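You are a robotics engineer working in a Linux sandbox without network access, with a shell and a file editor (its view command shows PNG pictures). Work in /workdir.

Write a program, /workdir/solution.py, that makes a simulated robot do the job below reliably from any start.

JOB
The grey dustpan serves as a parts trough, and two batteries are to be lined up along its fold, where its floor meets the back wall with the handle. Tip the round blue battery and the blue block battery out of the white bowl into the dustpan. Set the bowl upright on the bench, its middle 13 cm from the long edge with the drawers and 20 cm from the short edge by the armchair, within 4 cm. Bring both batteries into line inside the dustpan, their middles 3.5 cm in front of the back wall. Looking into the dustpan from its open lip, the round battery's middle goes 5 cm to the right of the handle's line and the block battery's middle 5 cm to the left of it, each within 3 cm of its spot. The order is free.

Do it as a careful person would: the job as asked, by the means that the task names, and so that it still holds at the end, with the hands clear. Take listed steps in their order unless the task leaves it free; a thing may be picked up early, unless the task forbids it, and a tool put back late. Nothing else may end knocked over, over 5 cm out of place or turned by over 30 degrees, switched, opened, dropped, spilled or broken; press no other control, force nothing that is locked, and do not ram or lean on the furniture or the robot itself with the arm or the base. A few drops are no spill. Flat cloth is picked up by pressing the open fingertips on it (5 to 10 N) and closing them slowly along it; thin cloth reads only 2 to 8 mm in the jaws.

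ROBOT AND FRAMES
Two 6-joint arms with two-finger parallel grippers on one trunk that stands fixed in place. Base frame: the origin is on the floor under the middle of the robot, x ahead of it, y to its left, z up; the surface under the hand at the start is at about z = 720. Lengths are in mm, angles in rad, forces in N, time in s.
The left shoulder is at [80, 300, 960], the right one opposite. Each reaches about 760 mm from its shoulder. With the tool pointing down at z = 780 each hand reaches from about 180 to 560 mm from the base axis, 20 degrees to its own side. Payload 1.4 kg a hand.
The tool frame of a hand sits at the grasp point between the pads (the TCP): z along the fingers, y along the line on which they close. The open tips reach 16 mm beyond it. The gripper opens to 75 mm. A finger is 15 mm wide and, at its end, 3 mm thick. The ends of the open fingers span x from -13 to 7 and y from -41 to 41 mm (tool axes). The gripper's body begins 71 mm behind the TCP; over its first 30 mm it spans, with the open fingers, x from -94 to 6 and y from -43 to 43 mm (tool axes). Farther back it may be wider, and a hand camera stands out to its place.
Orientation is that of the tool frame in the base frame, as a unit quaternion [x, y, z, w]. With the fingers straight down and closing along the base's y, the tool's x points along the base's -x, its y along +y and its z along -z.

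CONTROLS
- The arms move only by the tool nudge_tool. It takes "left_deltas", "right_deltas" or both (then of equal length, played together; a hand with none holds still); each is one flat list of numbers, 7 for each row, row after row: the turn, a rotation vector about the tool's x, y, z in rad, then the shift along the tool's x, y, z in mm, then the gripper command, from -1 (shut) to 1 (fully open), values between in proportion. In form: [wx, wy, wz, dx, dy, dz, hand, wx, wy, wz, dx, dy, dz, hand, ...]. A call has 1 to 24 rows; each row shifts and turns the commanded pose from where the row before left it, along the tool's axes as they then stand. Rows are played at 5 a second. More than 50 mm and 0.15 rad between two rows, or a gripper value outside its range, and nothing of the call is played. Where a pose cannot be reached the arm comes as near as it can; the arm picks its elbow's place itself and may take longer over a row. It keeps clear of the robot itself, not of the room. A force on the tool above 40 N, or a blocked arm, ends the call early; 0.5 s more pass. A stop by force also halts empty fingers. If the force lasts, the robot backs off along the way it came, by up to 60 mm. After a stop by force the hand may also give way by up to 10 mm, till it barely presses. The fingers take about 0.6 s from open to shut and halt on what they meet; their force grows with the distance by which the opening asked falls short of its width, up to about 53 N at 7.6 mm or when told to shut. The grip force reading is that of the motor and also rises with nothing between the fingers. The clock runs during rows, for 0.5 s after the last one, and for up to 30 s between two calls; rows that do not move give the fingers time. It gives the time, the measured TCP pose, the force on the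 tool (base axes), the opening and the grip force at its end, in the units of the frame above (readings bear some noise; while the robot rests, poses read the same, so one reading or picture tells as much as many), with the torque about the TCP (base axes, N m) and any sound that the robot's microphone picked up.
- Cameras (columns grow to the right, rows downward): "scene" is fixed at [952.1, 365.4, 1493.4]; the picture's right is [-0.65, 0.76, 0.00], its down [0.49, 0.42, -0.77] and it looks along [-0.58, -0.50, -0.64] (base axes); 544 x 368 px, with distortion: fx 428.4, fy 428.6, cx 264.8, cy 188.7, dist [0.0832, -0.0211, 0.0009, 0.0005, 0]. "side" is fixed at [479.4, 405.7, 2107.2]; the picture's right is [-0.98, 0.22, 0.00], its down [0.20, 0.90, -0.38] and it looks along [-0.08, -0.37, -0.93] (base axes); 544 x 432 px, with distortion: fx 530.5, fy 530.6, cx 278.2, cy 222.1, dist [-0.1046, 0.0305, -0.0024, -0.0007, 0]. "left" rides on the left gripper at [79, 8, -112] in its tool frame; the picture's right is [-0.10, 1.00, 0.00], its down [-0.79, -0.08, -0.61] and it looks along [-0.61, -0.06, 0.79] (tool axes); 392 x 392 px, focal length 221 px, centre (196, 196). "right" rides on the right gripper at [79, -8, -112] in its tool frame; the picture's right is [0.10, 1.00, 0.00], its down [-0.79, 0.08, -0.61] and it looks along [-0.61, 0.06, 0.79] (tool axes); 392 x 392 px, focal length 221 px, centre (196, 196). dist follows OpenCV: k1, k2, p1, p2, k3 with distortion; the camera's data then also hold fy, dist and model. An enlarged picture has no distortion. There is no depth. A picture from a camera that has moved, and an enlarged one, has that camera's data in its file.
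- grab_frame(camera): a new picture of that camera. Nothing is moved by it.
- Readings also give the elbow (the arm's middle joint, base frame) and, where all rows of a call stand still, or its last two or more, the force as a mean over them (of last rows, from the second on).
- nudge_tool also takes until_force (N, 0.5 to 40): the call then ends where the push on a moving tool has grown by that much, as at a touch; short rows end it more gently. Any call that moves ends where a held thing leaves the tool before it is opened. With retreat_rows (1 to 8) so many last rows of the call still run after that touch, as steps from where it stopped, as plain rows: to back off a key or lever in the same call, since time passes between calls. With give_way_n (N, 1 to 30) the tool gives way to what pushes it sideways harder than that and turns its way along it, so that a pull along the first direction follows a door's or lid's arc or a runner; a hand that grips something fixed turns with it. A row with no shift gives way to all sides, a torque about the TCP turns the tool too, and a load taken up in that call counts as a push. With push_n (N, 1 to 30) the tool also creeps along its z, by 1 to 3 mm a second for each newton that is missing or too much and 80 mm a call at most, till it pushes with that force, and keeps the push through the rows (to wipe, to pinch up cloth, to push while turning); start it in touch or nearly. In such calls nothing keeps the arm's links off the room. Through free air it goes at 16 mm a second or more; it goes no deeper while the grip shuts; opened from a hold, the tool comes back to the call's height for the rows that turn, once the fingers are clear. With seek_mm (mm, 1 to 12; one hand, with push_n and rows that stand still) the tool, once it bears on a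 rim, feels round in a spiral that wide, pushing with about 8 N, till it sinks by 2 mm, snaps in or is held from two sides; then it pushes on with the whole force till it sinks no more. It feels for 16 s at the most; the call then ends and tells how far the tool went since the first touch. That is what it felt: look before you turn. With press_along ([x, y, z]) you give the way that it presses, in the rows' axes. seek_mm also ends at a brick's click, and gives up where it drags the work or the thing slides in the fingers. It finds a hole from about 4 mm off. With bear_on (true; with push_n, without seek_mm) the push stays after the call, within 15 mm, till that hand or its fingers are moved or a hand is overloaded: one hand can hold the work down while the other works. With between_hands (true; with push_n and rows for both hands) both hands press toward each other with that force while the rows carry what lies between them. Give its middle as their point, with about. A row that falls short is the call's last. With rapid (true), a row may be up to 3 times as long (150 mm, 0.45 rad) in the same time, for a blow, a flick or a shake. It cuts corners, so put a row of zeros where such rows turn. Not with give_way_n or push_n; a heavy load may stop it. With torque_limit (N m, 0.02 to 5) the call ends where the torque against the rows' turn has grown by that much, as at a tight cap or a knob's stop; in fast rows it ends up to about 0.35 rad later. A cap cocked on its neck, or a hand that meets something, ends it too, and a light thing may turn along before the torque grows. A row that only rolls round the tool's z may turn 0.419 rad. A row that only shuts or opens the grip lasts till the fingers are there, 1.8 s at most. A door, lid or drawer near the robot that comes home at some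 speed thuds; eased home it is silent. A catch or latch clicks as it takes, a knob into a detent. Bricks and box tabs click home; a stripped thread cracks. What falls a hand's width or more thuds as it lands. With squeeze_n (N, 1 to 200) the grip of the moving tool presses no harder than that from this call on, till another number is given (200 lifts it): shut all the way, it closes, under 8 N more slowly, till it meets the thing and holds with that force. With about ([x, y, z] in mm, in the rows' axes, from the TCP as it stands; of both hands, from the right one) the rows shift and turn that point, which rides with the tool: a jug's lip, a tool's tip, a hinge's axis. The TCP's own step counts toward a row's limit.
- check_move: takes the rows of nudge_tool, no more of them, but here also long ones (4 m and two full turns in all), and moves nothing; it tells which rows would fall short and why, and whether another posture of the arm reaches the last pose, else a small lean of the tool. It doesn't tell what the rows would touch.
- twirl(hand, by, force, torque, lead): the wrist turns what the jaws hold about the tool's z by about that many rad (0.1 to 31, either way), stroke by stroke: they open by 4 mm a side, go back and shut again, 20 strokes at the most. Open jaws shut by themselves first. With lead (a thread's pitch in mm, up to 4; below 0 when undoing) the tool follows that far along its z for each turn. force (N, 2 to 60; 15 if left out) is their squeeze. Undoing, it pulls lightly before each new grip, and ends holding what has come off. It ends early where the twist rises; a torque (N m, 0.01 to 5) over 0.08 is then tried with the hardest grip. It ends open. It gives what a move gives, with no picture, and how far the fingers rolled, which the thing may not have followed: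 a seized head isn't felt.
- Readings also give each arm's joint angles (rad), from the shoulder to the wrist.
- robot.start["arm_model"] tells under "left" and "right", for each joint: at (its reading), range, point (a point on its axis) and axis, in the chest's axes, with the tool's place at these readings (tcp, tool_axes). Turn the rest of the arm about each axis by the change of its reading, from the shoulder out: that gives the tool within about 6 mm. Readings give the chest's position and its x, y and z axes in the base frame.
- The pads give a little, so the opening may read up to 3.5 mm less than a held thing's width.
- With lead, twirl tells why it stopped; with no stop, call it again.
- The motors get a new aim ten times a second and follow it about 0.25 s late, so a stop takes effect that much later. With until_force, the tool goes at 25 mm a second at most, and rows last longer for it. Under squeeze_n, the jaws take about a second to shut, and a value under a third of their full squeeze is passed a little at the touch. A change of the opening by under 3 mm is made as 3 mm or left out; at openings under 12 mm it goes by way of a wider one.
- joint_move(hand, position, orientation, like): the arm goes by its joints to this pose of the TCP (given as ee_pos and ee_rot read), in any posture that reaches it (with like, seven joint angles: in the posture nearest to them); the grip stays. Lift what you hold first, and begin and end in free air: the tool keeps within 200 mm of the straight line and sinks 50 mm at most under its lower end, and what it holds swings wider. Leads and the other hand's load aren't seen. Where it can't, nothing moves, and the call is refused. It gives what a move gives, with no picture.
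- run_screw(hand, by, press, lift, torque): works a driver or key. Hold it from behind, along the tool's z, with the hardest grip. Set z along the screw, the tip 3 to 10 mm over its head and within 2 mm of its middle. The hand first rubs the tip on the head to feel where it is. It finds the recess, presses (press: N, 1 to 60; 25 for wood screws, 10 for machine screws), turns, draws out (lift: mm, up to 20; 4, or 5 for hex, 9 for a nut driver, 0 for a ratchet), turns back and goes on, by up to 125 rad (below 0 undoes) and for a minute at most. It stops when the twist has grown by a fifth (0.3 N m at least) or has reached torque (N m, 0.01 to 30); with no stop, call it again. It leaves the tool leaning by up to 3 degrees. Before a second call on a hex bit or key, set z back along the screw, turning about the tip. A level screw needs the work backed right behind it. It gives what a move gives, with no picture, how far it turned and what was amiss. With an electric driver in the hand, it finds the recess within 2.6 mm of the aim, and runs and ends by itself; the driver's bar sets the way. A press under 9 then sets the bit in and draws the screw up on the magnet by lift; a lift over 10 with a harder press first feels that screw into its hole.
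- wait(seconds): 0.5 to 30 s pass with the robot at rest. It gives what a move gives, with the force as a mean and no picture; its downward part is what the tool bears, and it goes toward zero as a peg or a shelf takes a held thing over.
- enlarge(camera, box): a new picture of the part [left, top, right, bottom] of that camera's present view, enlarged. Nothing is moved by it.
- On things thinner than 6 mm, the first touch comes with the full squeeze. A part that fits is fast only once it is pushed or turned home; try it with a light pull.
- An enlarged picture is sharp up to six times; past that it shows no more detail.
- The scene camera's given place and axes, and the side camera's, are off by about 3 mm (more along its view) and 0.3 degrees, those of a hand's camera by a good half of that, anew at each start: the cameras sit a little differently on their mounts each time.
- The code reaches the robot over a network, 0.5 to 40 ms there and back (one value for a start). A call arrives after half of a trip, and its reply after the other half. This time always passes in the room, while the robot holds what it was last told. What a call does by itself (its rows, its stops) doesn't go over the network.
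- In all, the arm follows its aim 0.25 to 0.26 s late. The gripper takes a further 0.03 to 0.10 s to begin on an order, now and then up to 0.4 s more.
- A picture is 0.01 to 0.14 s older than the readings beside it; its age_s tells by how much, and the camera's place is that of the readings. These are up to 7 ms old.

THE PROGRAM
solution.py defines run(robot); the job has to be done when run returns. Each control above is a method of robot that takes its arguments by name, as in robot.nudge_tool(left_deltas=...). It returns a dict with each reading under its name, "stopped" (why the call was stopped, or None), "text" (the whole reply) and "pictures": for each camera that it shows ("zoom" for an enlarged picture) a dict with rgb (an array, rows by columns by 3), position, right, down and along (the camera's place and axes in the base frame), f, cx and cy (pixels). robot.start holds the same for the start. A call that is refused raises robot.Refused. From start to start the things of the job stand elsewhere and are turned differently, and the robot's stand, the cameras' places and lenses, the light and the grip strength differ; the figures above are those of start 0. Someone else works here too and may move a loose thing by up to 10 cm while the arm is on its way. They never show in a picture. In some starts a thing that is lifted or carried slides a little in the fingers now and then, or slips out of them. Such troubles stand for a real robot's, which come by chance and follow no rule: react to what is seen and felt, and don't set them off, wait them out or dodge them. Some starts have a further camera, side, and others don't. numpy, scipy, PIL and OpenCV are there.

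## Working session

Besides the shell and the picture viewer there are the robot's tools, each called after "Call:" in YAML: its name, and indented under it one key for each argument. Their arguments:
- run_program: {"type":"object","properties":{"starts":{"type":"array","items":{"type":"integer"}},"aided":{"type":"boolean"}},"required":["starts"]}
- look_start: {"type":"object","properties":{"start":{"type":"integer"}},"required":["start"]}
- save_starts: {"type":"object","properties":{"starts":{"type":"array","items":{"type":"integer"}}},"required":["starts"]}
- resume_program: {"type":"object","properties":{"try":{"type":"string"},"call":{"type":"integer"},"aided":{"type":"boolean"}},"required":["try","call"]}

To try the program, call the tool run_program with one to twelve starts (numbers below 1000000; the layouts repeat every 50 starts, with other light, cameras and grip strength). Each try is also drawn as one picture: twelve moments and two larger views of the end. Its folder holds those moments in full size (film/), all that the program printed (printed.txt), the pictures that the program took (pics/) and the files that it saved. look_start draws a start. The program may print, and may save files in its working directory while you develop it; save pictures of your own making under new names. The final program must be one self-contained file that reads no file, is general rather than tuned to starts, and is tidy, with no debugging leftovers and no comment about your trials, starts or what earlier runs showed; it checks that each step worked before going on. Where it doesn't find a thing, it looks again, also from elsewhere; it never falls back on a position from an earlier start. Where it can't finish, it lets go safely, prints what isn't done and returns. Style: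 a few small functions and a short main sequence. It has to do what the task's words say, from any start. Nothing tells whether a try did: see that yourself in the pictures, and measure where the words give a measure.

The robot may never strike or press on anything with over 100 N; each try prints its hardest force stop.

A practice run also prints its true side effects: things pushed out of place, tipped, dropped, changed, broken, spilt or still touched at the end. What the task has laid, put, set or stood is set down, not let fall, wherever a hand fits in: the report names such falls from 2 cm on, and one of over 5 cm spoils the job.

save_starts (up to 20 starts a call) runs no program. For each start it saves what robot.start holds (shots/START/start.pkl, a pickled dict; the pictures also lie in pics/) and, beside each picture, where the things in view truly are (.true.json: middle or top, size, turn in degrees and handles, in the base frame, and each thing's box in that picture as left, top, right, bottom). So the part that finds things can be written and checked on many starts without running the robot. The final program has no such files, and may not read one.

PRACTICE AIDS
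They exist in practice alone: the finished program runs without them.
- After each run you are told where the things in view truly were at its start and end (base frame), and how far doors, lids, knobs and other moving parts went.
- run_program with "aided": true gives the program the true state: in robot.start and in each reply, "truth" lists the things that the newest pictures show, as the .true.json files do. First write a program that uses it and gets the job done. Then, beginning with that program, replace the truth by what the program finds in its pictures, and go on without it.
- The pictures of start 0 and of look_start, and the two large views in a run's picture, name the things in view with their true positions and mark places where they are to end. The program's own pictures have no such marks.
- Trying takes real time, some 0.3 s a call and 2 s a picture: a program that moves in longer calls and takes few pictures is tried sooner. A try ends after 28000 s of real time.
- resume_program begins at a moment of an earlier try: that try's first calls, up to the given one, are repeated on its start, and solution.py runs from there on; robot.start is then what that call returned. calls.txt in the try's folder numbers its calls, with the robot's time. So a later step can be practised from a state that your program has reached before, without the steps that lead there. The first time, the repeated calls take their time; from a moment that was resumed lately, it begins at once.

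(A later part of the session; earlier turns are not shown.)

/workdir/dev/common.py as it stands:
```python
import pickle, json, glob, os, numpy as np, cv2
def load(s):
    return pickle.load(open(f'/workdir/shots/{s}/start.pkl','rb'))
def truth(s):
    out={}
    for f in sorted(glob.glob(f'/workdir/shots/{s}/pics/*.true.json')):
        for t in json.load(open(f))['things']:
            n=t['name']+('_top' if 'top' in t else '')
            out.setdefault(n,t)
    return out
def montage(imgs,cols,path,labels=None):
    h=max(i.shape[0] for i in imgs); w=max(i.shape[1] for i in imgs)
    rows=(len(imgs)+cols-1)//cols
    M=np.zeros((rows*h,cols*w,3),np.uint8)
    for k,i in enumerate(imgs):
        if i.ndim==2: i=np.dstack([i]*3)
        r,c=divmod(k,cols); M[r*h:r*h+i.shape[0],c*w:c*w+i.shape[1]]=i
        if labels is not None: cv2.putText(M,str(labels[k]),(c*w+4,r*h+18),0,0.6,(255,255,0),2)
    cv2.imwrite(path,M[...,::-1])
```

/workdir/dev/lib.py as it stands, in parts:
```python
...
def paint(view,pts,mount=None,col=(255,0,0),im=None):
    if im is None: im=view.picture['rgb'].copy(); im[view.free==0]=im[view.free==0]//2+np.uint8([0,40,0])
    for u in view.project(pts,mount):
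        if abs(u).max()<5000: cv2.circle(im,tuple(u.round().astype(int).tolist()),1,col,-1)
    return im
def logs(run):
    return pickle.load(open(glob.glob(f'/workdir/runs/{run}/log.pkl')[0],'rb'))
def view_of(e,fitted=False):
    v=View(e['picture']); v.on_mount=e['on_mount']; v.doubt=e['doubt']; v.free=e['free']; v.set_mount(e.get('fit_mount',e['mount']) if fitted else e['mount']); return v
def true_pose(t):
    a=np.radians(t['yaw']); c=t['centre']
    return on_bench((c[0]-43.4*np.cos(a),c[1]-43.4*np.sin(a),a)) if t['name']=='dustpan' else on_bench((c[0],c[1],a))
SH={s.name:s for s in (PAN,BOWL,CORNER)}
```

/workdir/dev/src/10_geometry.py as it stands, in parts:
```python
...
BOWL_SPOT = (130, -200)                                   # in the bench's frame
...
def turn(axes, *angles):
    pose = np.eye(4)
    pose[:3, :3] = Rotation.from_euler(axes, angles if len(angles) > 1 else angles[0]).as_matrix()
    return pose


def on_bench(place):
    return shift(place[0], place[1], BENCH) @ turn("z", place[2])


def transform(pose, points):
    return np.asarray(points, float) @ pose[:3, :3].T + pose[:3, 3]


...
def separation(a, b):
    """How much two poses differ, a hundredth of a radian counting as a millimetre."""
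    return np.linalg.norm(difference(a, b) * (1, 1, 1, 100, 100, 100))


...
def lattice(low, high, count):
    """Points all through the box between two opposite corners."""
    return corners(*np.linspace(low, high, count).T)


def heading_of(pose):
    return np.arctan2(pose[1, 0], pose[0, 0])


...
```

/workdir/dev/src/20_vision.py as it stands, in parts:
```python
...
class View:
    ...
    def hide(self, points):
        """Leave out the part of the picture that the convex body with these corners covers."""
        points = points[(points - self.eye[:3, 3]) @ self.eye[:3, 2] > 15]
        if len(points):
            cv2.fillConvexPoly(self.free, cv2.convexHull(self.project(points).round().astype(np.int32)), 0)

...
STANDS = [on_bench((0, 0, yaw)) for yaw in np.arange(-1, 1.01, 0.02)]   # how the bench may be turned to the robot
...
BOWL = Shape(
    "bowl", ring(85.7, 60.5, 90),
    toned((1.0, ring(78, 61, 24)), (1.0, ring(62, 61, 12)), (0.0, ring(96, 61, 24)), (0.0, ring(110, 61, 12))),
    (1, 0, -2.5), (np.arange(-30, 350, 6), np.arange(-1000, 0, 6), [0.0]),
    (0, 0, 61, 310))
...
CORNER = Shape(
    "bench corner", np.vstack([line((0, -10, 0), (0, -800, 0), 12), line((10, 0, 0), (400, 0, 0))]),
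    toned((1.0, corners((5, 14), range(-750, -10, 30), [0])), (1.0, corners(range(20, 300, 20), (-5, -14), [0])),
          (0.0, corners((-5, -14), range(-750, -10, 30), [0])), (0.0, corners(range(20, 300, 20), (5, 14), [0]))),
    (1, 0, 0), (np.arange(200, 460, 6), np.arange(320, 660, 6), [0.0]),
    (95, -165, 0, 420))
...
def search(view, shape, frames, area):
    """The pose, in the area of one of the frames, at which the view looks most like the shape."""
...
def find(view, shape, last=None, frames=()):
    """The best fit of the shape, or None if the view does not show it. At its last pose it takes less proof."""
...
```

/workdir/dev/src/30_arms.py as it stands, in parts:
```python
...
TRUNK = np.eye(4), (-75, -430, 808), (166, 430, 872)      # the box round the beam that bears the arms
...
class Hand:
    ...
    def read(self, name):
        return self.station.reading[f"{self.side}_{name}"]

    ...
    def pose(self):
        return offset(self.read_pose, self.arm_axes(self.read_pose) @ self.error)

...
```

View /workdir/runs/036_start40/film.png

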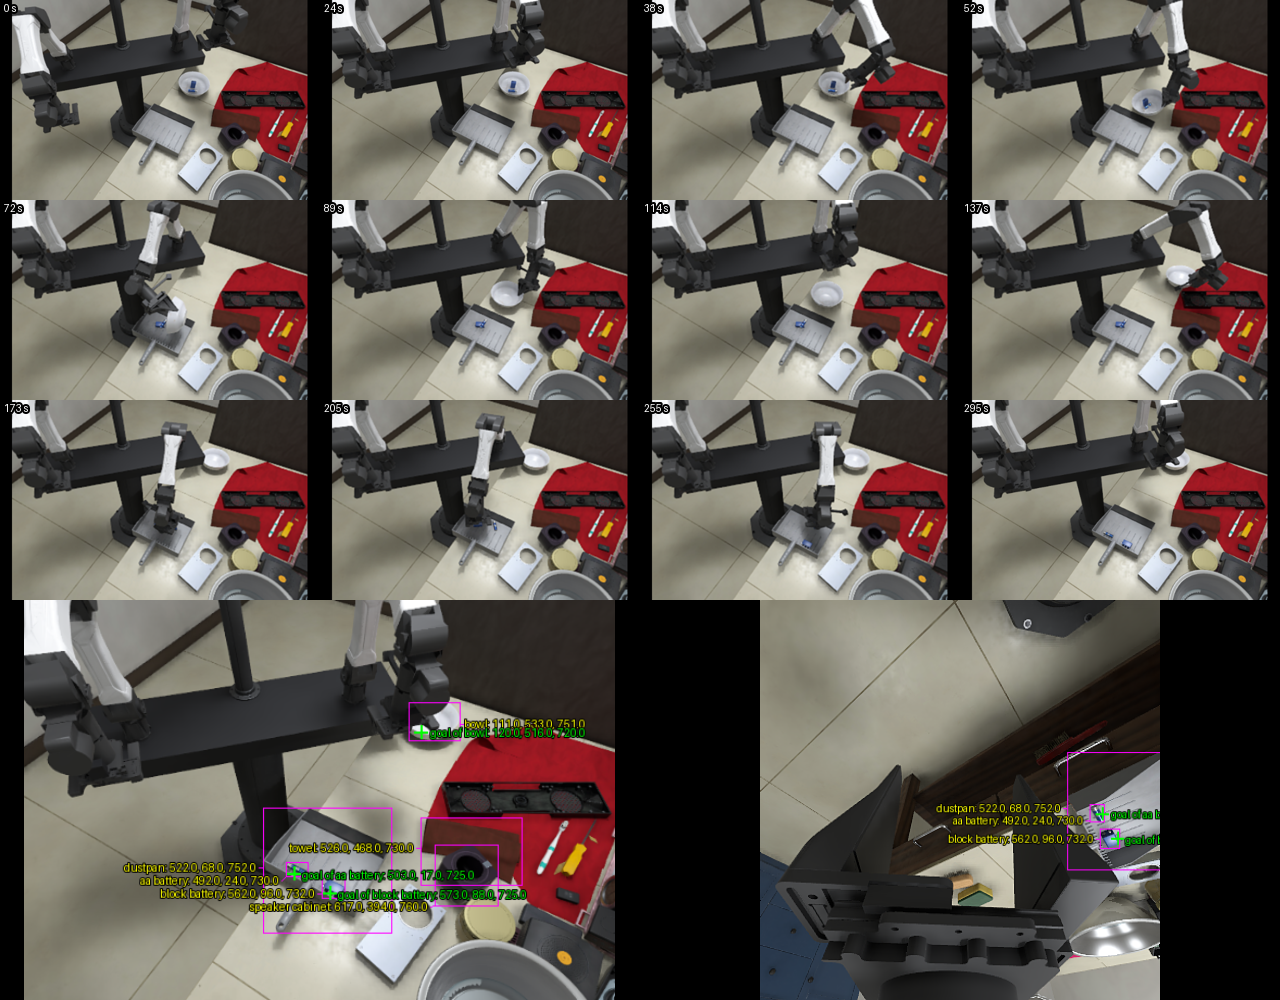

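```bash
cd /workdir/dev; grep -v "^      " ../runs/036_start40/log.txt | cut -c1-170
```

```text
> survey
#0 look left  t=-1 bow(270,338,751|-112,0) dus(518,70,752|137,0) aa (289,330,732|-112,0) blo(256,344,749|-112,0)
   spot bench corner NOT FOUND
#1 look left  t=-1 bow(270,338,751|-112,0) dus(518,70,752|137,0) aa (289,330,732|-112,0) blo(256,344,749|-112,0)
   spot bench corner [-132.  582.] 42.9 err  [ 0.89  0.63 14.29] err [-0.  0. -0.] [-0.3 -0.7  0.1]
#2 look scene  t=-1 bow(270,338,751|-112,0) dus(518,70,752|137,0) aa (289,330,732|-112,0) blo(256,344,749|-112,0)
   spot bowl [274. 339.] 0.0 err [4. 1.] [0.94 0.85 6.52]
#3 look scene  t=-1 bow(270,338,751|-112,0) dus(518,70,752|137,0) aa (289,330,732|-112,0) blo(256,344,749|-112,0)
   spot dustpan [551.  45.] 137.3 err [1. 5.] [0.91 0.67 5.61]
> tip_batteries
#4 look scene  t=-1 bow(270,338,751|-112,0) dus(518,70,752|137,0) aa (289,330,732|-112,0) blo(256,344,749|-112,0)
   spot bowl [275. 339.] 0.0 err [5. 1.] [0.95 0.85 6.51]
#5 look left  t=-1 bow(270,338,751|-112,0) dus(518,70,752|137,0) aa (289,330,732|-112,0) blo(256,344,749|-112,0)
   spot dustpan [549.  38.] 135.5 err [-1. -2.] [0.93 0.26 7.56] err [-0.  1.  5.] [-1.3 -0.2  0.4]
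#6 look left  t=-1 bow(270,338,751|-112,0) dus(518,70,752|137,0) aa (289,330,732|-112,0) blo(256,344,749|-112,0)
   spot bowl [273. 344.] 0.0 err [3. 6.] [0.94 0.66 7.99] err [-0.  0.  1.] [-0.7 -2.3  0.4]
#7 look left [143, 19, 249, 125] t=-1 bow(270,338,751|-112,0) dus(518,70,752|137,0) aa (289,330,732|-112,0) blo(256,344,749|-112,0)
   holds True
> grip_bowl
#8 look left  t=-1 bow(270,338,751|-112,0) dus(518,70,752|137,0) aa (289,330,732|-112,0) blo(256,344,749|-112,0)
   spot bowl [267. 340.] 0.0 err [-3.  2.] [0.9  0.59 8.02] err [0. 0. 2.] [-0.6 -1.6  0.4]
> watch_pan
#9 look scene  t=-1 bow(268,339,751|-115,1) dus(518,70,752|137,0) aa (271,338,733|-115,132) blo(256,345,750|-112,1)
   watch [2. 7.] [0.92 0.75 5.62]
   carried
> watch_pan
#10 look scene  t=-1 bow(279,350,763|-116,3) dus(518,70,752|137,0) aa (282,349,744|-116,133) blo(267,356,761|-113,3)
   watch [2. 7.] [0.93 0.75 5.62]
   carried
> watch_pan
#11 look scene  t=-1 bow(518,192,813|-31,26) dus(518,70,752|137,0) aa (514,185,789|-27,37) blo(501,156,790|-27,79)
   watch [2. 5.] [0.91 0.44 5.87]
   carried
> set_bowl_down
   carried
   touched [ 1. -2. -2.]
> tip_batteries
#12 look scene  t=-1 bow(330,276,751|-43,0) dus(518,70,752|137,0) aa (464,107,749|-47,90) blo(454,92,733|-20,90)
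   spot bowl [335. 277.] 0.0 err [5. 1.] [0.95 0.81 6.31]
#13 look left  t=-1 bow(330,276,751|-43,0) dus(518,70,752|137,0) aa (464,107,749|-47,90) blo(454,92,733|-20,90)
   spot dustpan [550.  41.] 135.0 err [-0.  1.] [0.95 0.36 7.54] err [0. 0. 4.] [-0.2 -0.1  0.4]
#14 look left  t=-1 bow(330,276,751|-43,0) dus(518,70,752|137,0) aa (464,107,749|-47,90) blo(454,92,733|-20,90)
   spot bowl [331. 281.] 0.0 err [1. 5.] [0.93 0.66 7.45] err [ 0. -0.  1.] [-0.3 -1.2  0.4]
#15 look left [142, 17, 247, 122] t=-1 bow(330,276,751|-43,0) dus(518,70,752|137,0) aa (464,107,749|-47,90) blo(454,92,733|-20,90)
   holds False
> put_bowl_away
#16 look left  t=-1 bow(330,276,751|-43,0) dus(518,70,752|137,0) aa (464,107,749|-47,90) blo(454,92,733|-20,90)
   spot bench corner [-133.  583.] 43.4 err  [ 0.89  0.62 13.79] err [ 0. -0.  1.] [-0.4 -1.2  0.3]
#17 look left  t=-1 bow(330,276,751|-43,0) dus(518,70,752|137,0) aa (464,107,749|-47,90) blo(454,92,733|-20,90)
   spot bowl [332. 280.] 0.0 err [2. 4.] [0.94 0.66 7.31] err [ 0. -0.  1.] [-0.4 -1.5  0.3]
#18 look left  t=-1 bow(330,276,751|-43,0) dus(518,70,752|137,0) aa (464,107,749|-47,90) blo(454,92,733|-20,90)
   spot bowl [333. 281.] 0.0 err [3. 5.] [0.95 0.65 7.37] err [ 0. -0.  1.] [-0.4 -1.7  0.3]
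> grip_bowl
#19 look left  t=-1 bow(330,276,751|-43,0) dus(518,70,752|137,0) aa (464,107,749|-47,90) blo(454,92,733|-20,90)
   spot bowl [333. 279.] 0.0 err [3. 3.] [0.89 0.61 7.79] err [0. 0. 1.] [-1.7 -2.5  0.3]
> set_bowl_down
   carried
   touched [-1.  1. 16.]
> put_bowl_away
#20 look left  t=-1 bow(111,533,751|30,0) dus(518,70,752|137,0) aa (464,107,749|-47,90) blo(454,92,733|-20,90)
   spot bench corner [-129.  583.] 43.7 err  [ 0.9   0.64 13.72] err [0. 0. 1.] [-1.1 -1.2  0.3]
> line_up
#21 look left  t=-1 bow(111,533,751|30,0) dus(518,70,752|137,0) aa (464,107,749|-47,90) blo(454,92,733|-20,90)
   spot dustpan [549.  42.] 135.0 err [-0.  1.] [0.95 0.35 7.51] err [0. 0. 4.] [-0.2 -0.1  0.3]
#22 look left [64, 0, 309, 244] t=-1 bow(111,533,751|30,0) dus(518,70,752|137,0) aa (464,107,749|-47,90) blo(454,92,733|-20,90)
   batteries block 48 (108,31|-67) s=796 round 14 (99,10|-5) s=586 true aa[108  10  29] bl[105  28  13]
   transfer round w 50 o 70 room 6.9 merit 15.8 lean 0.30 -> (35,50|-90) n 16 h 59
> reach_battery
#23 look left  t=-1 bow(111,533,751|30,0) dus(518,70,752|137,0) aa (464,107,749|-47,90) blo(454,92,733|-20,90)
   spot dustpan [550.  39.] 135.7 err [ 0. -2.] [0.88 0.65 7.66] err [0. 0. 1.] [-0.5 -0.9  0.2]
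#24 look left [124, 66, 249, 191] t=-1 bow(111,533,751|30,0) dus(518,70,752|137,0) aa (464,107,749|-47,90) blo(454,92,733|-20,90)
   seen round (100,-8|-5) s=193 true aa[108  10  29] bl[105  28  13]
   touched [-1. -0.  3.]
> line_up
#25 look left  t=-1 bow(111,533,751|30,0) dus(518,70,752|137,0) aa (479,165,731|-8,40) blo(447,81,733|-10,90)
   spot dustpan [549.  38.] 135.4 err [-0. -2.] [0.95 0.33 7.58] err [0. 0. 4.] [-1.  -0.2  0.3]
#26 look left [62, 0, 316, 254] t=-1 bow(111,533,751|30,0) dus(518,70,752|137,0) aa (479,165,731|-8,40) blo(447,81,733|-10,90)
   batteries block 18 (104,40|-56) s=1351 round 14 (135,-45|36) s=563 true aa[137 -43  11] bl[103  40  13]
   transfer block w 48 o 68 room 7.0 merit 15.9 lean 0.30 -> (35,-50|-90) n 8 h 11
> reach_battery
#27 look left  t=-1 bow(111,533,751|30,0) dus(518,70,752|137,0) aa (479,165,731|-8,40) blo(447,81,733|-10,90)
   spot dustpan [549.  37.] 135.7 err [-1. -4.] [0.84 0.54 8.18] err [0. 0. 3.] [-1.5 -0.3  0.3]
#28 look left [130, 71, 254, 195] t=-1 bow(111,533,751|30,0) dus(518,70,752|137,0) aa (479,165,731|-8,40) blo(447,81,733|-10,90)
   seen block (103,37|-57) s=1338 true aa[137 -43  11] bl[103  40  13]
   touched [ 1. -0.  4.]
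   carried
   touched [ 1. -0.  3.]
> line_up
#29 look left  t=-1 bow(111,533,751|30,0) dus(518,70,752|137,0) aa (479,165,731|-8,39) blo(557,99,732|-42,90)
   spot dustpan [549.  38.] 135.4 err [-1. -2.] [0.94 0.36 7.54] err [0. 0. 4.] [-1.2 -0.2  0.3]
#30 look left [62, 0, 323, 260] t=-1 bow(111,533,751|30,0) dus(518,70,752|137,0) aa (479,165,731|-8,39) blo(557,99,732|-42,90)
   batteries block 18 (34,-51|-88) s=1353 round 14 (135,-45|36) s=567 true aa[137 -43  11] bl[ 35 -48  12]
   transfer round w 50 o 70 room 7.0 merit 15.9 lean 0.30 -> (35,50|89) n 11 h 11
> reach_battery
#31 look left  t=-1 bow(111,533,751|30,0) dus(518,70,752|137,0) aa (479,165,731|-8,39) blo(557,99,732|-42,90)
   spot dustpan [545.  40.] 135.5 err [-4. -1.] [0.9  0.64 8.59] err [0. 0. 4.] [-0.3 -0.   0.3]
#32 look left [130, 68, 254, 193] t=-1 bow(111,533,751|30,0) dus(518,70,752|137,0) aa (479,165,731|-8,39) blo(557,99,732|-42,90)
   seen round (135,-44|36) s=514 true aa[137 -43  11] bl[ 35 -48  12]
   touched [-2.  3.  6.]
   carried
   touched [ 2. -1.  6.]
> line_up
#33 look left  t=-1 bow(111,533,751|30,0) dus(522,68,752|136,0) aa (492,24,730|47,38) blo(562,96,732|-43,90)
   spot dustpan [553.  42.] 134.4 err [-1.  4.] [0.96 0.46 7.63] err [0. 0. 4.] [-0.5  0.3  0.5]
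#34 look left [84, 0, 323, 238] t=-1 bow(111,533,751|30,0) dus(522,68,752|136,0) aa (492,24,730|47,38) blo(562,96,732|-43,90)
   batteries block 18 (33,-51|-89) s=1340 round 14 (33,53|91) s=449 true aa[34 52 10] bl[ 34 -48  12]
> put_bowl_away
#35 look left  t=-1 bow(111,533,751|30,0) dus(522,68,752|136,0) aa (492,24,730|47,38) blo(562,96,732|-43,90)
   spot bench corner [-131.  579.] 43.4 err  [ 0.89  0.62 14.01] err [ 0. -0.  4.] [-0.7 -0.3  0.4]
cpu 27.169327378000002
```

```bash
cd /workdir/dev; awk '/^#19 /,/^#20 /' ../runs/036_start40/log.txt | cut -c1-150; ls ../runs/036_start40/film; python - <<'E'
from lib import *
L=logs('036_start40')
ims=[]
for i in (1,16,20,21):
    e=L[i]; v=view_of(e,True); ims.append(paint(v,transform(e['fit_pose'],SH[e['shape']].edges[:,:3])))
montage(ims,4,'a.png')
E
```

```text
#19 look left  t=-1 bow(330,276,751|-43,0) dus(518,70,752|137,0) aa (464,107,749|-47,90) blo(454,92,733|-20,90)
   spot bowl [333. 279.] 0.0 err [3. 3.] [0.89 0.61 7.79] err [0. 0. 1.] [-1.7 -2.5  0.3]
      l t=124.0 [413. 233. 801.] err [-2.  0. -3.] [ 0.  0. -0.] lag [ 0. -2.  3.] F [-2.  2.  1.] w 40.0 m 0.40
      l t=125.3 [399. 241. 758.] err [ 2. -2.  1.] [-0. -0. -0.] lag [ 2. -4.  4.] F [ 0. -1.  1.] w 40.0 m 0.56
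      open 0 -> 3.4
> set_bowl_down
      l t=127.5 [399. 243. 778.] err [ -4.   2. -10.] [ 1.  1. -0.] lag [-6.  2.  1.] F [ 4. -3.  1.] w 3.1 m 0.52
      l t=128.6 [399. 243. 778.] err [-1.  1. -6.] [-0. -0.  1.] lag [-8.  3. -5.] F [ 1. -1. -2.] w 3.1 m 0.53
      l t=129.7 [399. 243. 778.] err [ 5. -3. -3.] [-1. -1.  0.] lag [-3.  0. -8.] F [-0. -0. -3.] w 3.1 m 0.54
      l t=130.9 [399. 243. 778.] err [ 4. -3. -1.] [-1. -1.  0.] lag [ 2. -2. -9.] F [ 1. -2. -2.] w 3.1 m 0.53
      l t=132.8 [357. 315. 778.] err [1. 1. 3.] [ 0.  0. -0.] lag [ 3. -1. -6.] F [ 3. -1. -3.] w 3.1 m 0.58
      l t=135.1 [353. 430. 778.] err [ 2. -0.  4.] [-0. -1.  0.] lag [ 5. -2. -2.] F [-3. -1. -0.] w 3.1 m 0.60
      l t=137.2 [326. 527. 778.] err [ 1.  1. -0.] [ 0. -0. -0.] lag [ 6. -0. -2.] F [-4. -3. -0.] w 3.1 m 0.56
      l t=139.1 [249. 582. 778.] err [-2. -0. -4.] [-0.  1. -0.] lag [ 4. -1. -6.] F [ 0. -0. -2.] w 3.1 m 0.56
      l t=141.2 [157. 580. 778.] err [-1.  1.  2.] [ 0. -0. -0.] lag [ 3.  0. -4.] F [ 3.  3. -3.] w 3.1 m 0.72
   carried
      l t=142.2 [157. 580. 780.] err [-1.  1. -0.] [ 0. -0. -0.] lag [ 2.  1. -4.] F [ 1.  1. -2.] w 3.1 m 0.72
      l t=143.3 [157. 580. 768.] err [0. 2. 7.] [ 1.  0. -0.] lag [2. 3. 3.] F [-0. -1.  3.] w 3.1 m 0.73
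      l t=144.2 [157. 581. 773.] err [-0.  1.  2.] [ 0.  0. -0.] lag [2. 4. 6.] F [-0.  0.  4.] w 3.1 m 0.74
      l t=145.1 [157. 581. 772.] err [-0.  0.  2.] [-0.  0.  0.] lag [2. 4. 8.] F [-0.  0.  4.] w 3.1 m 0.74
      l t=146.0 [157. 581. 779.] err [-1. -0. -4.] [-0.  0. -0.] lag [2. 4. 3.] F [-1.  1.  2.] w 3.1 m 0.73
   touched [-1.  1. 16.]
      open 40 -> 40.0
      l t=148.7 [173. 595. 836.] err [-4. -5. -8.] [-2.  1. -0.] lag [-2. -2. -4.] F [-1.  1. -2.] w 40.0 m 0.47
> put_bowl_away
      open 75 -> 75.0
      l t=154.1 [ 38. 427. 998.] err [3. 3. 2.] [ 0. -1.  0.] lag [ 0.  1. -2.] F [ 2. -1. -2.] w 75.0 m 0.16
#20 look left  t=-1 bow(111,533,751|30,0) dus(518,70,752|137,0) aa (464,107,749|-47,90) blo(454,92,733|-20,90)
00_0s.png
01_24s.png
02_38s.png
03_52s.png
04_72s.png
05_89s.png
06_114s.png
07_137s.png
08_173s.png
09_205s.png
10_255s.png
11_295s.png
```

View /workdir/dev/a.png

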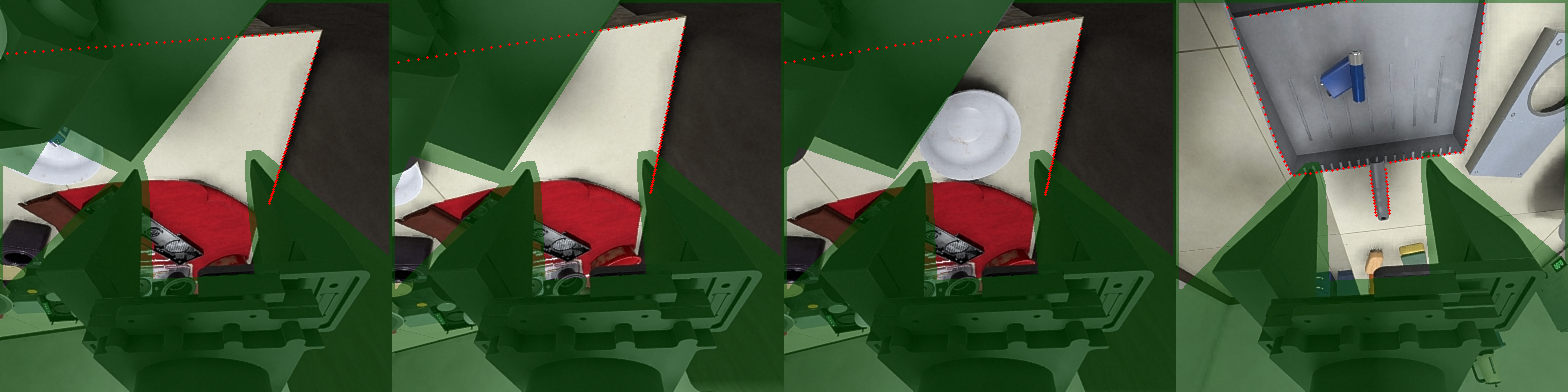

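```bash
cd /workdir/dev; python - <<'E'
import glob,re,numpy as np
rows=[]
for f in sorted(glob.glob('/workdir/runs/0[23]*/log.txt')):
    T=open(f).read().split('\n'); tag=None;n=0
    for i,l in enumerate(T):
        if l.startswith('> '): tag=l[2:]
        if l.startswith('   touched') and tag=='set_bowl_down':
            z=float(re.findall(r'-?\d+\.',l)[2]); rows.append((T[i-1].split()[0],z,f[14:-8],re.search(r'lag \[(.*?)\]',T[i-2]).group(1).split()[2],re.search(r'F \[(.*?)\]',T[i-2]).group(1).split()[2]))
for s in 'lr':
    z=np.array([r[1] for r in rows if r[0]==s]); print(s,len(z),np.percentile(z,[0,10,50,90,100]))
print([r for r in rows if r[1]>9])
E
```

```text
l 68 [-6. -3.  0.  4. 16.]
r 47 [-1.  1.  4.  9. 13.]
[('r', 12.0, '023_start35', '9.', '2.'), ('r', 10.0, '026_start56', '10.', '3.'), ('r', 13.0, '027_start106', '9.', '2.'), ('r', 12.0, '031_start66', '14.', '2.'), ('l', 16.0, '036_start40', '8.', '4.')]
```

Call:
run_program:
  starts: [90,140,190,240]
  aided: true

```text
start 90: the program ran to its end; ended at 326 s after 227 calls; force stops 0; side effects: none; picture: runs/037_start90/film.png
truly, at the start (base frame, mm): bowl middle [270.0, 338.0, 751.0], turned -112.0 degrees; dustpan middle [518.0, 70.0, 752.0], turned 137.0 degrees; aa battery middle [289.0, 330.0, 732.0], turned -112.0 degrees; dustpan top [490.0, 96.0, 725.0], turned 137.0 degrees; block battery middle [256.0, 344.0, 749.0], turned -112.0 degrees; nail brush middle [785.0, -233.0, 737.0], turned -60.0 degrees; towel middle [526.0, 468.0, 730.0], its own corners [[534.0, 599.0, 724.0], [651.0, 507.0, 723.0], [519.0, 340.0, 723.0], [432.0, 393.0, 724.0]], 43% lying open
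truly, at the end (base frame, mm): bowl middle [101.0, 539.0, 751.0], turned 7.0 degrees; dustpan middle [518.0, 70.0, 752.0], turned 137.0 degrees; aa battery middle [489.0, 27.0, 731.0], turned -131.0 degrees; dustpan top [490.0, 96.0, 725.0], turned 137.0 degrees; block battery middle [559.0, 101.0, 732.0], turned -43.0 degrees; towel middle [526.0, 468.0, 730.0], its own corners [[534.0, 599.0, 724.0], [651.0, 507.0, 723.0], [519.0, 340.0, 723.0], [432.0, 393.0, 724.0]], 43% lying open; speaker cabinet middle [617.0, 394.0, 760.0], turned -77.0 degrees; left bench drawer middle [233.0, 471.0, 586.0], slid to 0.0 (shut 0.0, open 330.0)
truly, parts that move: left bench drawer slides from 0 (shut) to 330 (open) mm: 0 at the start, 0 to 0 on the way, 0 at the end; middle bench drawer slides from 0 (shut) to 330 (open) mm: 0 at the start, 0 to 0 on the way, 0 at the end
Done.

start 140: the program ran to its end; ended at 278 s after 192 calls; force stops 0; side effects: none; picture: runs/037_start140/film.png
truly, at the start (base frame, mm): bowl middle [270.0, 338.0, 751.0], turned -112.0 degrees; dustpan middle [518.0, 70.0, 752.0], turned 137.0 degrees; aa battery middle [289.0, 330.0, 732.0], turned -112.0 degrees; dustpan top [490.0, 96.0, 725.0], turned 137.0 degrees; block battery middle [256.0, 344.0, 749.0], turned -112.0 degrees; nail brush middle [785.0, -233.0, 737.0], turned -60.0 degrees; towel middle [526.0, 468.0, 730.0], its own corners [[534.0, 599.0, 724.0], [651.0, 507.0, 723.0], [519.0, 340.0, 723.0], [432.0, 393.0, 724.0]], 43% lying open
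truly, at the end (base frame, mm): bowl middle [102.0, 530.0, 751.0], turned 13.0 degrees; dustpan middle [518.0, 70.0, 752.0], turned 137.0 degrees; aa battery middle [494.0, 30.0, 731.0], turned 46.0 degrees; dustpan top [491.0, 96.0, 725.0], turned 137.0 degrees; block battery middle [556.0, 95.0, 732.0], turned -43.0 degrees; towel middle [526.0, 468.0, 730.0], its own corners [[534.0, 599.0, 724.0], [651.0, 507.0, 723.0], [519.0, 340.0, 723.0], [432.0, 393.0, 724.0]], 43% lying open; speaker cabinet middle [617.0, 394.0, 760.0], turned -77.0 degrees; left bench drawer middle [233.0, 471.0, 586.0], slid to 0.0 (shut 0.0, open 330.0)
truly, parts that move: left bench drawer slides from 0 (shut) to 330 (open) mm: 0 at the start, 0 to 0 on the way, 0 at the end; middle bench drawer slides from 0 (shut) to 330 (open) mm: 0 at the start, 0 to 0 on the way, 0 at the end
Done.

start 190: the program ran to its end; ended at 290 s after 199 calls; force stops 0; side effects: none; picture: runs/037_start190/film.png
truly, at the start (base frame, mm): bowl middle [270.0, 338.0, 751.0], turned -112.0 degrees; dustpan middle [518.0, 70.0, 752.0], turned 137.0 degrees; aa battery middle [289.0, 330.0, 732.0], turned -112.0 degrees; dustpan top [490.0, 96.0, 725.0], turned 137.0 degrees; block battery middle [256.0, 344.0, 749.0], turned -112.0 degrees; towel middle [526.0, 468.0, 730.0], its own corners [[534.0, 599.0, 724.0], [651.0, 507.0, 723.0], [519.0, 340.0, 723.0], [432.0, 393.0, 724.0]], 43% lying open; nail brush middle [785.0, -233.0, 737.0], turned -60.0 degrees; speaker cabinet middle [617.0, 394.0, 760.0], turned -77.0 degrees
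truly, at the end (base frame, mm): bowl middle [102.0, 532.0, 751.0], turned 13.0 degrees; dustpan middle [518.0, 70.0, 752.0], turned 137.0 degrees; aa battery middle [488.0, 31.0, 731.0], turned -130.0 degrees; dustpan top [491.0, 96.0, 725.0], turned 137.0 degrees; block battery middle [561.0, 99.0, 732.0], turned -45.0 degrees; towel middle [526.0, 468.0, 730.0], its own corners [[534.0, 599.0, 724.0], [651.0, 507.0, 723.0], [519.0, 340.0, 723.0], [432.0, 393.0, 724.0]], 43% lying open; speaker cabinet middle [617.0, 394.0, 760.0], turned -77.0 degrees; left bench drawer middle [233.0, 471.0, 586.0], slid to 0.0 (shut 0.0, open 330.0)
truly, parts that move: left bench drawer slides from 0 (shut) to 330 (open) mm: 0 at the start, 0 to 0 on the way, 0 at the end; middle bench drawer slides from 0 (shut) to 330 (open) mm: 0 at the start, 0 to 0 on the way, 0 at the end
Done.

start 240: the program ran to its end; ended at 296 s after 197 calls; force stops 0; side effects: none; picture: runs/037_start240/film.png
truly, at the start (base frame, mm): bowl middle [270.0, 338.0, 751.0], turned -112.0 degrees; dustpan middle [518.0, 70.0, 752.0], turned 137.0 degrees; aa battery middle [289.0, 330.0, 732.0], turned -112.0 degrees; dustpan top [490.0, 96.0, 725.0], turned 137.0 degrees; block battery middle [256.0, 344.0, 749.0], turned -112.0 degrees; towel middle [526.0, 468.0, 730.0], its own corners [[534.0, 599.0, 724.0], [651.0, 507.0, 723.0], [519.0, 340.0, 723.0], [432.0, 393.0, 724.0]], 43% lying open; nail brush middle [785.0, -233.0, 737.0], turned -60.0 degrees; speaker cabinet middle [617.0, 394.0, 760.0], turned -77.0 degrees
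truly, at the end (base frame, mm): bowl middle [104.0, 523.0, 751.0], turned 27.0 degrees; dustpan middle [518.0, 70.0, 752.0], turned 137.0 degrees; aa battery middle [483.0, 30.0, 731.0], turned -131.0 degrees; dustpan top [490.0, 96.0, 725.0], turned 137.0 degrees; block battery middle [560.0, 101.0, 732.0], turned -44.0 degrees; towel middle [526.0, 468.0, 730.0], its own corners [[534.0, 599.0, 724.0], [651.0, 507.0, 723.0], [519.0, 340.0, 723.0], [432.0, 393.0, 724.0]], 43% lying open; speaker cabinet middle [617.0, 394.0, 760.0], turned -77.0 degrees; left bench drawer middle [233.0, 471.0, 586.0], slid to 0.0 (shut 0.0, open 330.0)
truly, parts that move: left bench drawer slides from 0 (shut) to 330 (open) mm: 0 at the start, 0 to 0 on the way, 0 at the end; middle bench drawer slides from 0 (shut) to 330 (open) mm: 0 at the start, 0 to 0 on the way, 0 at the end
Done.
```

```bash
cd /workdir/dev; cat > t44.py <<'E'
from lib import *
import time,re
out=[]
for r in sorted(glob.glob('/workdir/runs/0[23]*/log.pkl')):
    name=r.split('/')[3]
    if name[:3] not in ('023','026','031','036','037'): continue
    L=pickle.load(open(r,'rb')); T=L[0]['truth']
    first=[e['truth'] for e in L[:4] if 'dustpan' in e['truth']]
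    if not first: continue
    c=np.array(first[0]['dustpan']['centre'][:2]); yaw=first[0]['dustpan']['yaw']
    rot=name[:3] in('036','037')
    if rot: C=turn('z',np.pi/4)@on_bench((320,490,0))
    else:
        dr=[t for e in L for k,t in e['truth'].items() if 'left bench drawer' in k]
        if not dr: continue
        C=on_bench((320+dr[0]['centre'][0]-498,490+dr[0]['centre'][1]-168,0))
    es=[e for e in L if e.get('shape')=='bench corner' and e['tag']=='put_bowl_away' and 'bowl' in e['truth']]
    for e in es[-1:]:
        v=view_of(e,True); v.doubt=v.doubt/10; f=find(v,BOWL,e['known']['bowl'])
        if not f: print(name,'none'); continue
        m=(np.linalg.inv(e['fit_pose'])@f.pose)[:2,3]; t=(np.linalg.inv(C)@true_pose(e['truth']['bowl']))[:2,3]
        out.append(np.r_[m-t,t-BOWL_SPOT]); 
        if rot: print(name,out[-1].round(1))
out=np.array(out); print(len(out)); print(np.percentile(out,[0,10,50,90,100],axis=0))
E
python t44.py
```

```text
036_start40 [ 3.5 -6.   5.4  8.4]
037_start140 [ 1.9 -5.3 -3.1 12.6]
037_start190 [ 2.  -6.4 -1.7 14.1]
037_start240 [ 4.2 -4.7 -6.6  6.3]
037_start90 [ 2.6 -5.7  2.5 19.7]
39
[[ -4.38  -6.44 -12.   -16.  ]
 [ -2.76  -5.36  -7.6  -12.  ]
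 [  0.38  -1.11   1.    -2.  ]
 [  2.39   3.04   6.2   10.4 ]
 [  4.19   4.86  13.    19.71]]
```

```bash
cd /workdir/dev; cat > t45.py <<'E'
from lib import *
import time
k=int(sys.argv[1]); n=bad=fp=m=0; t0=time.time()
for r in sorted(glob.glob('/workdir/runs/0[23]*/log.pkl'))[k::2]:
    name=r.split('/')[3]
    if name[:3] not in ('023','026','031','036','037'): continue
    L=pickle.load(open(r,'rb'))
    for e in L[:2]:
        if e['tag']!='survey' or e['camera']!='left': continue
        v=view_of(e); v.hide(lattice(*TRUNK[1:],12)); f=find(v,CORNER,None,STANDS); n+=1
        if 'fit_pose' in e:
            if not f or separation(f.pose,e['fit_pose'])>8: bad+=1; print(name,'DIFF',f and (f.pose-e['fit_pose'])[:2,3].round(),f and np.round(f[2:],2))
        elif f: print(name,'found where none',f.pose[:2,3].round(),np.round(f[2:],2))
    for e in [e for e in L if e.get('shape')=='dustpan' and e['camera'] in('left','right')][:1]:
        v=view_of(e); f=find(v,CORNER,None,STANDS); m+=1
        if f: fp+=1; print(name,'FP',f.pose[:2,3].round(),np.degrees(heading_of(f.pose)).round(),np.round(f[2:],2))
print(n,bad,m,fp,(time.time()-t0)/(n+m))
E
export OMP_NUM_THREADS=1; (python t45.py 0 > o0.txt &  python t45.py 1 > o1.txt; wait); cat o0.txt o1.txt
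```

```text
23 0 20 0 7.674245862073676
21 0 19 0 7.82132208943367
```

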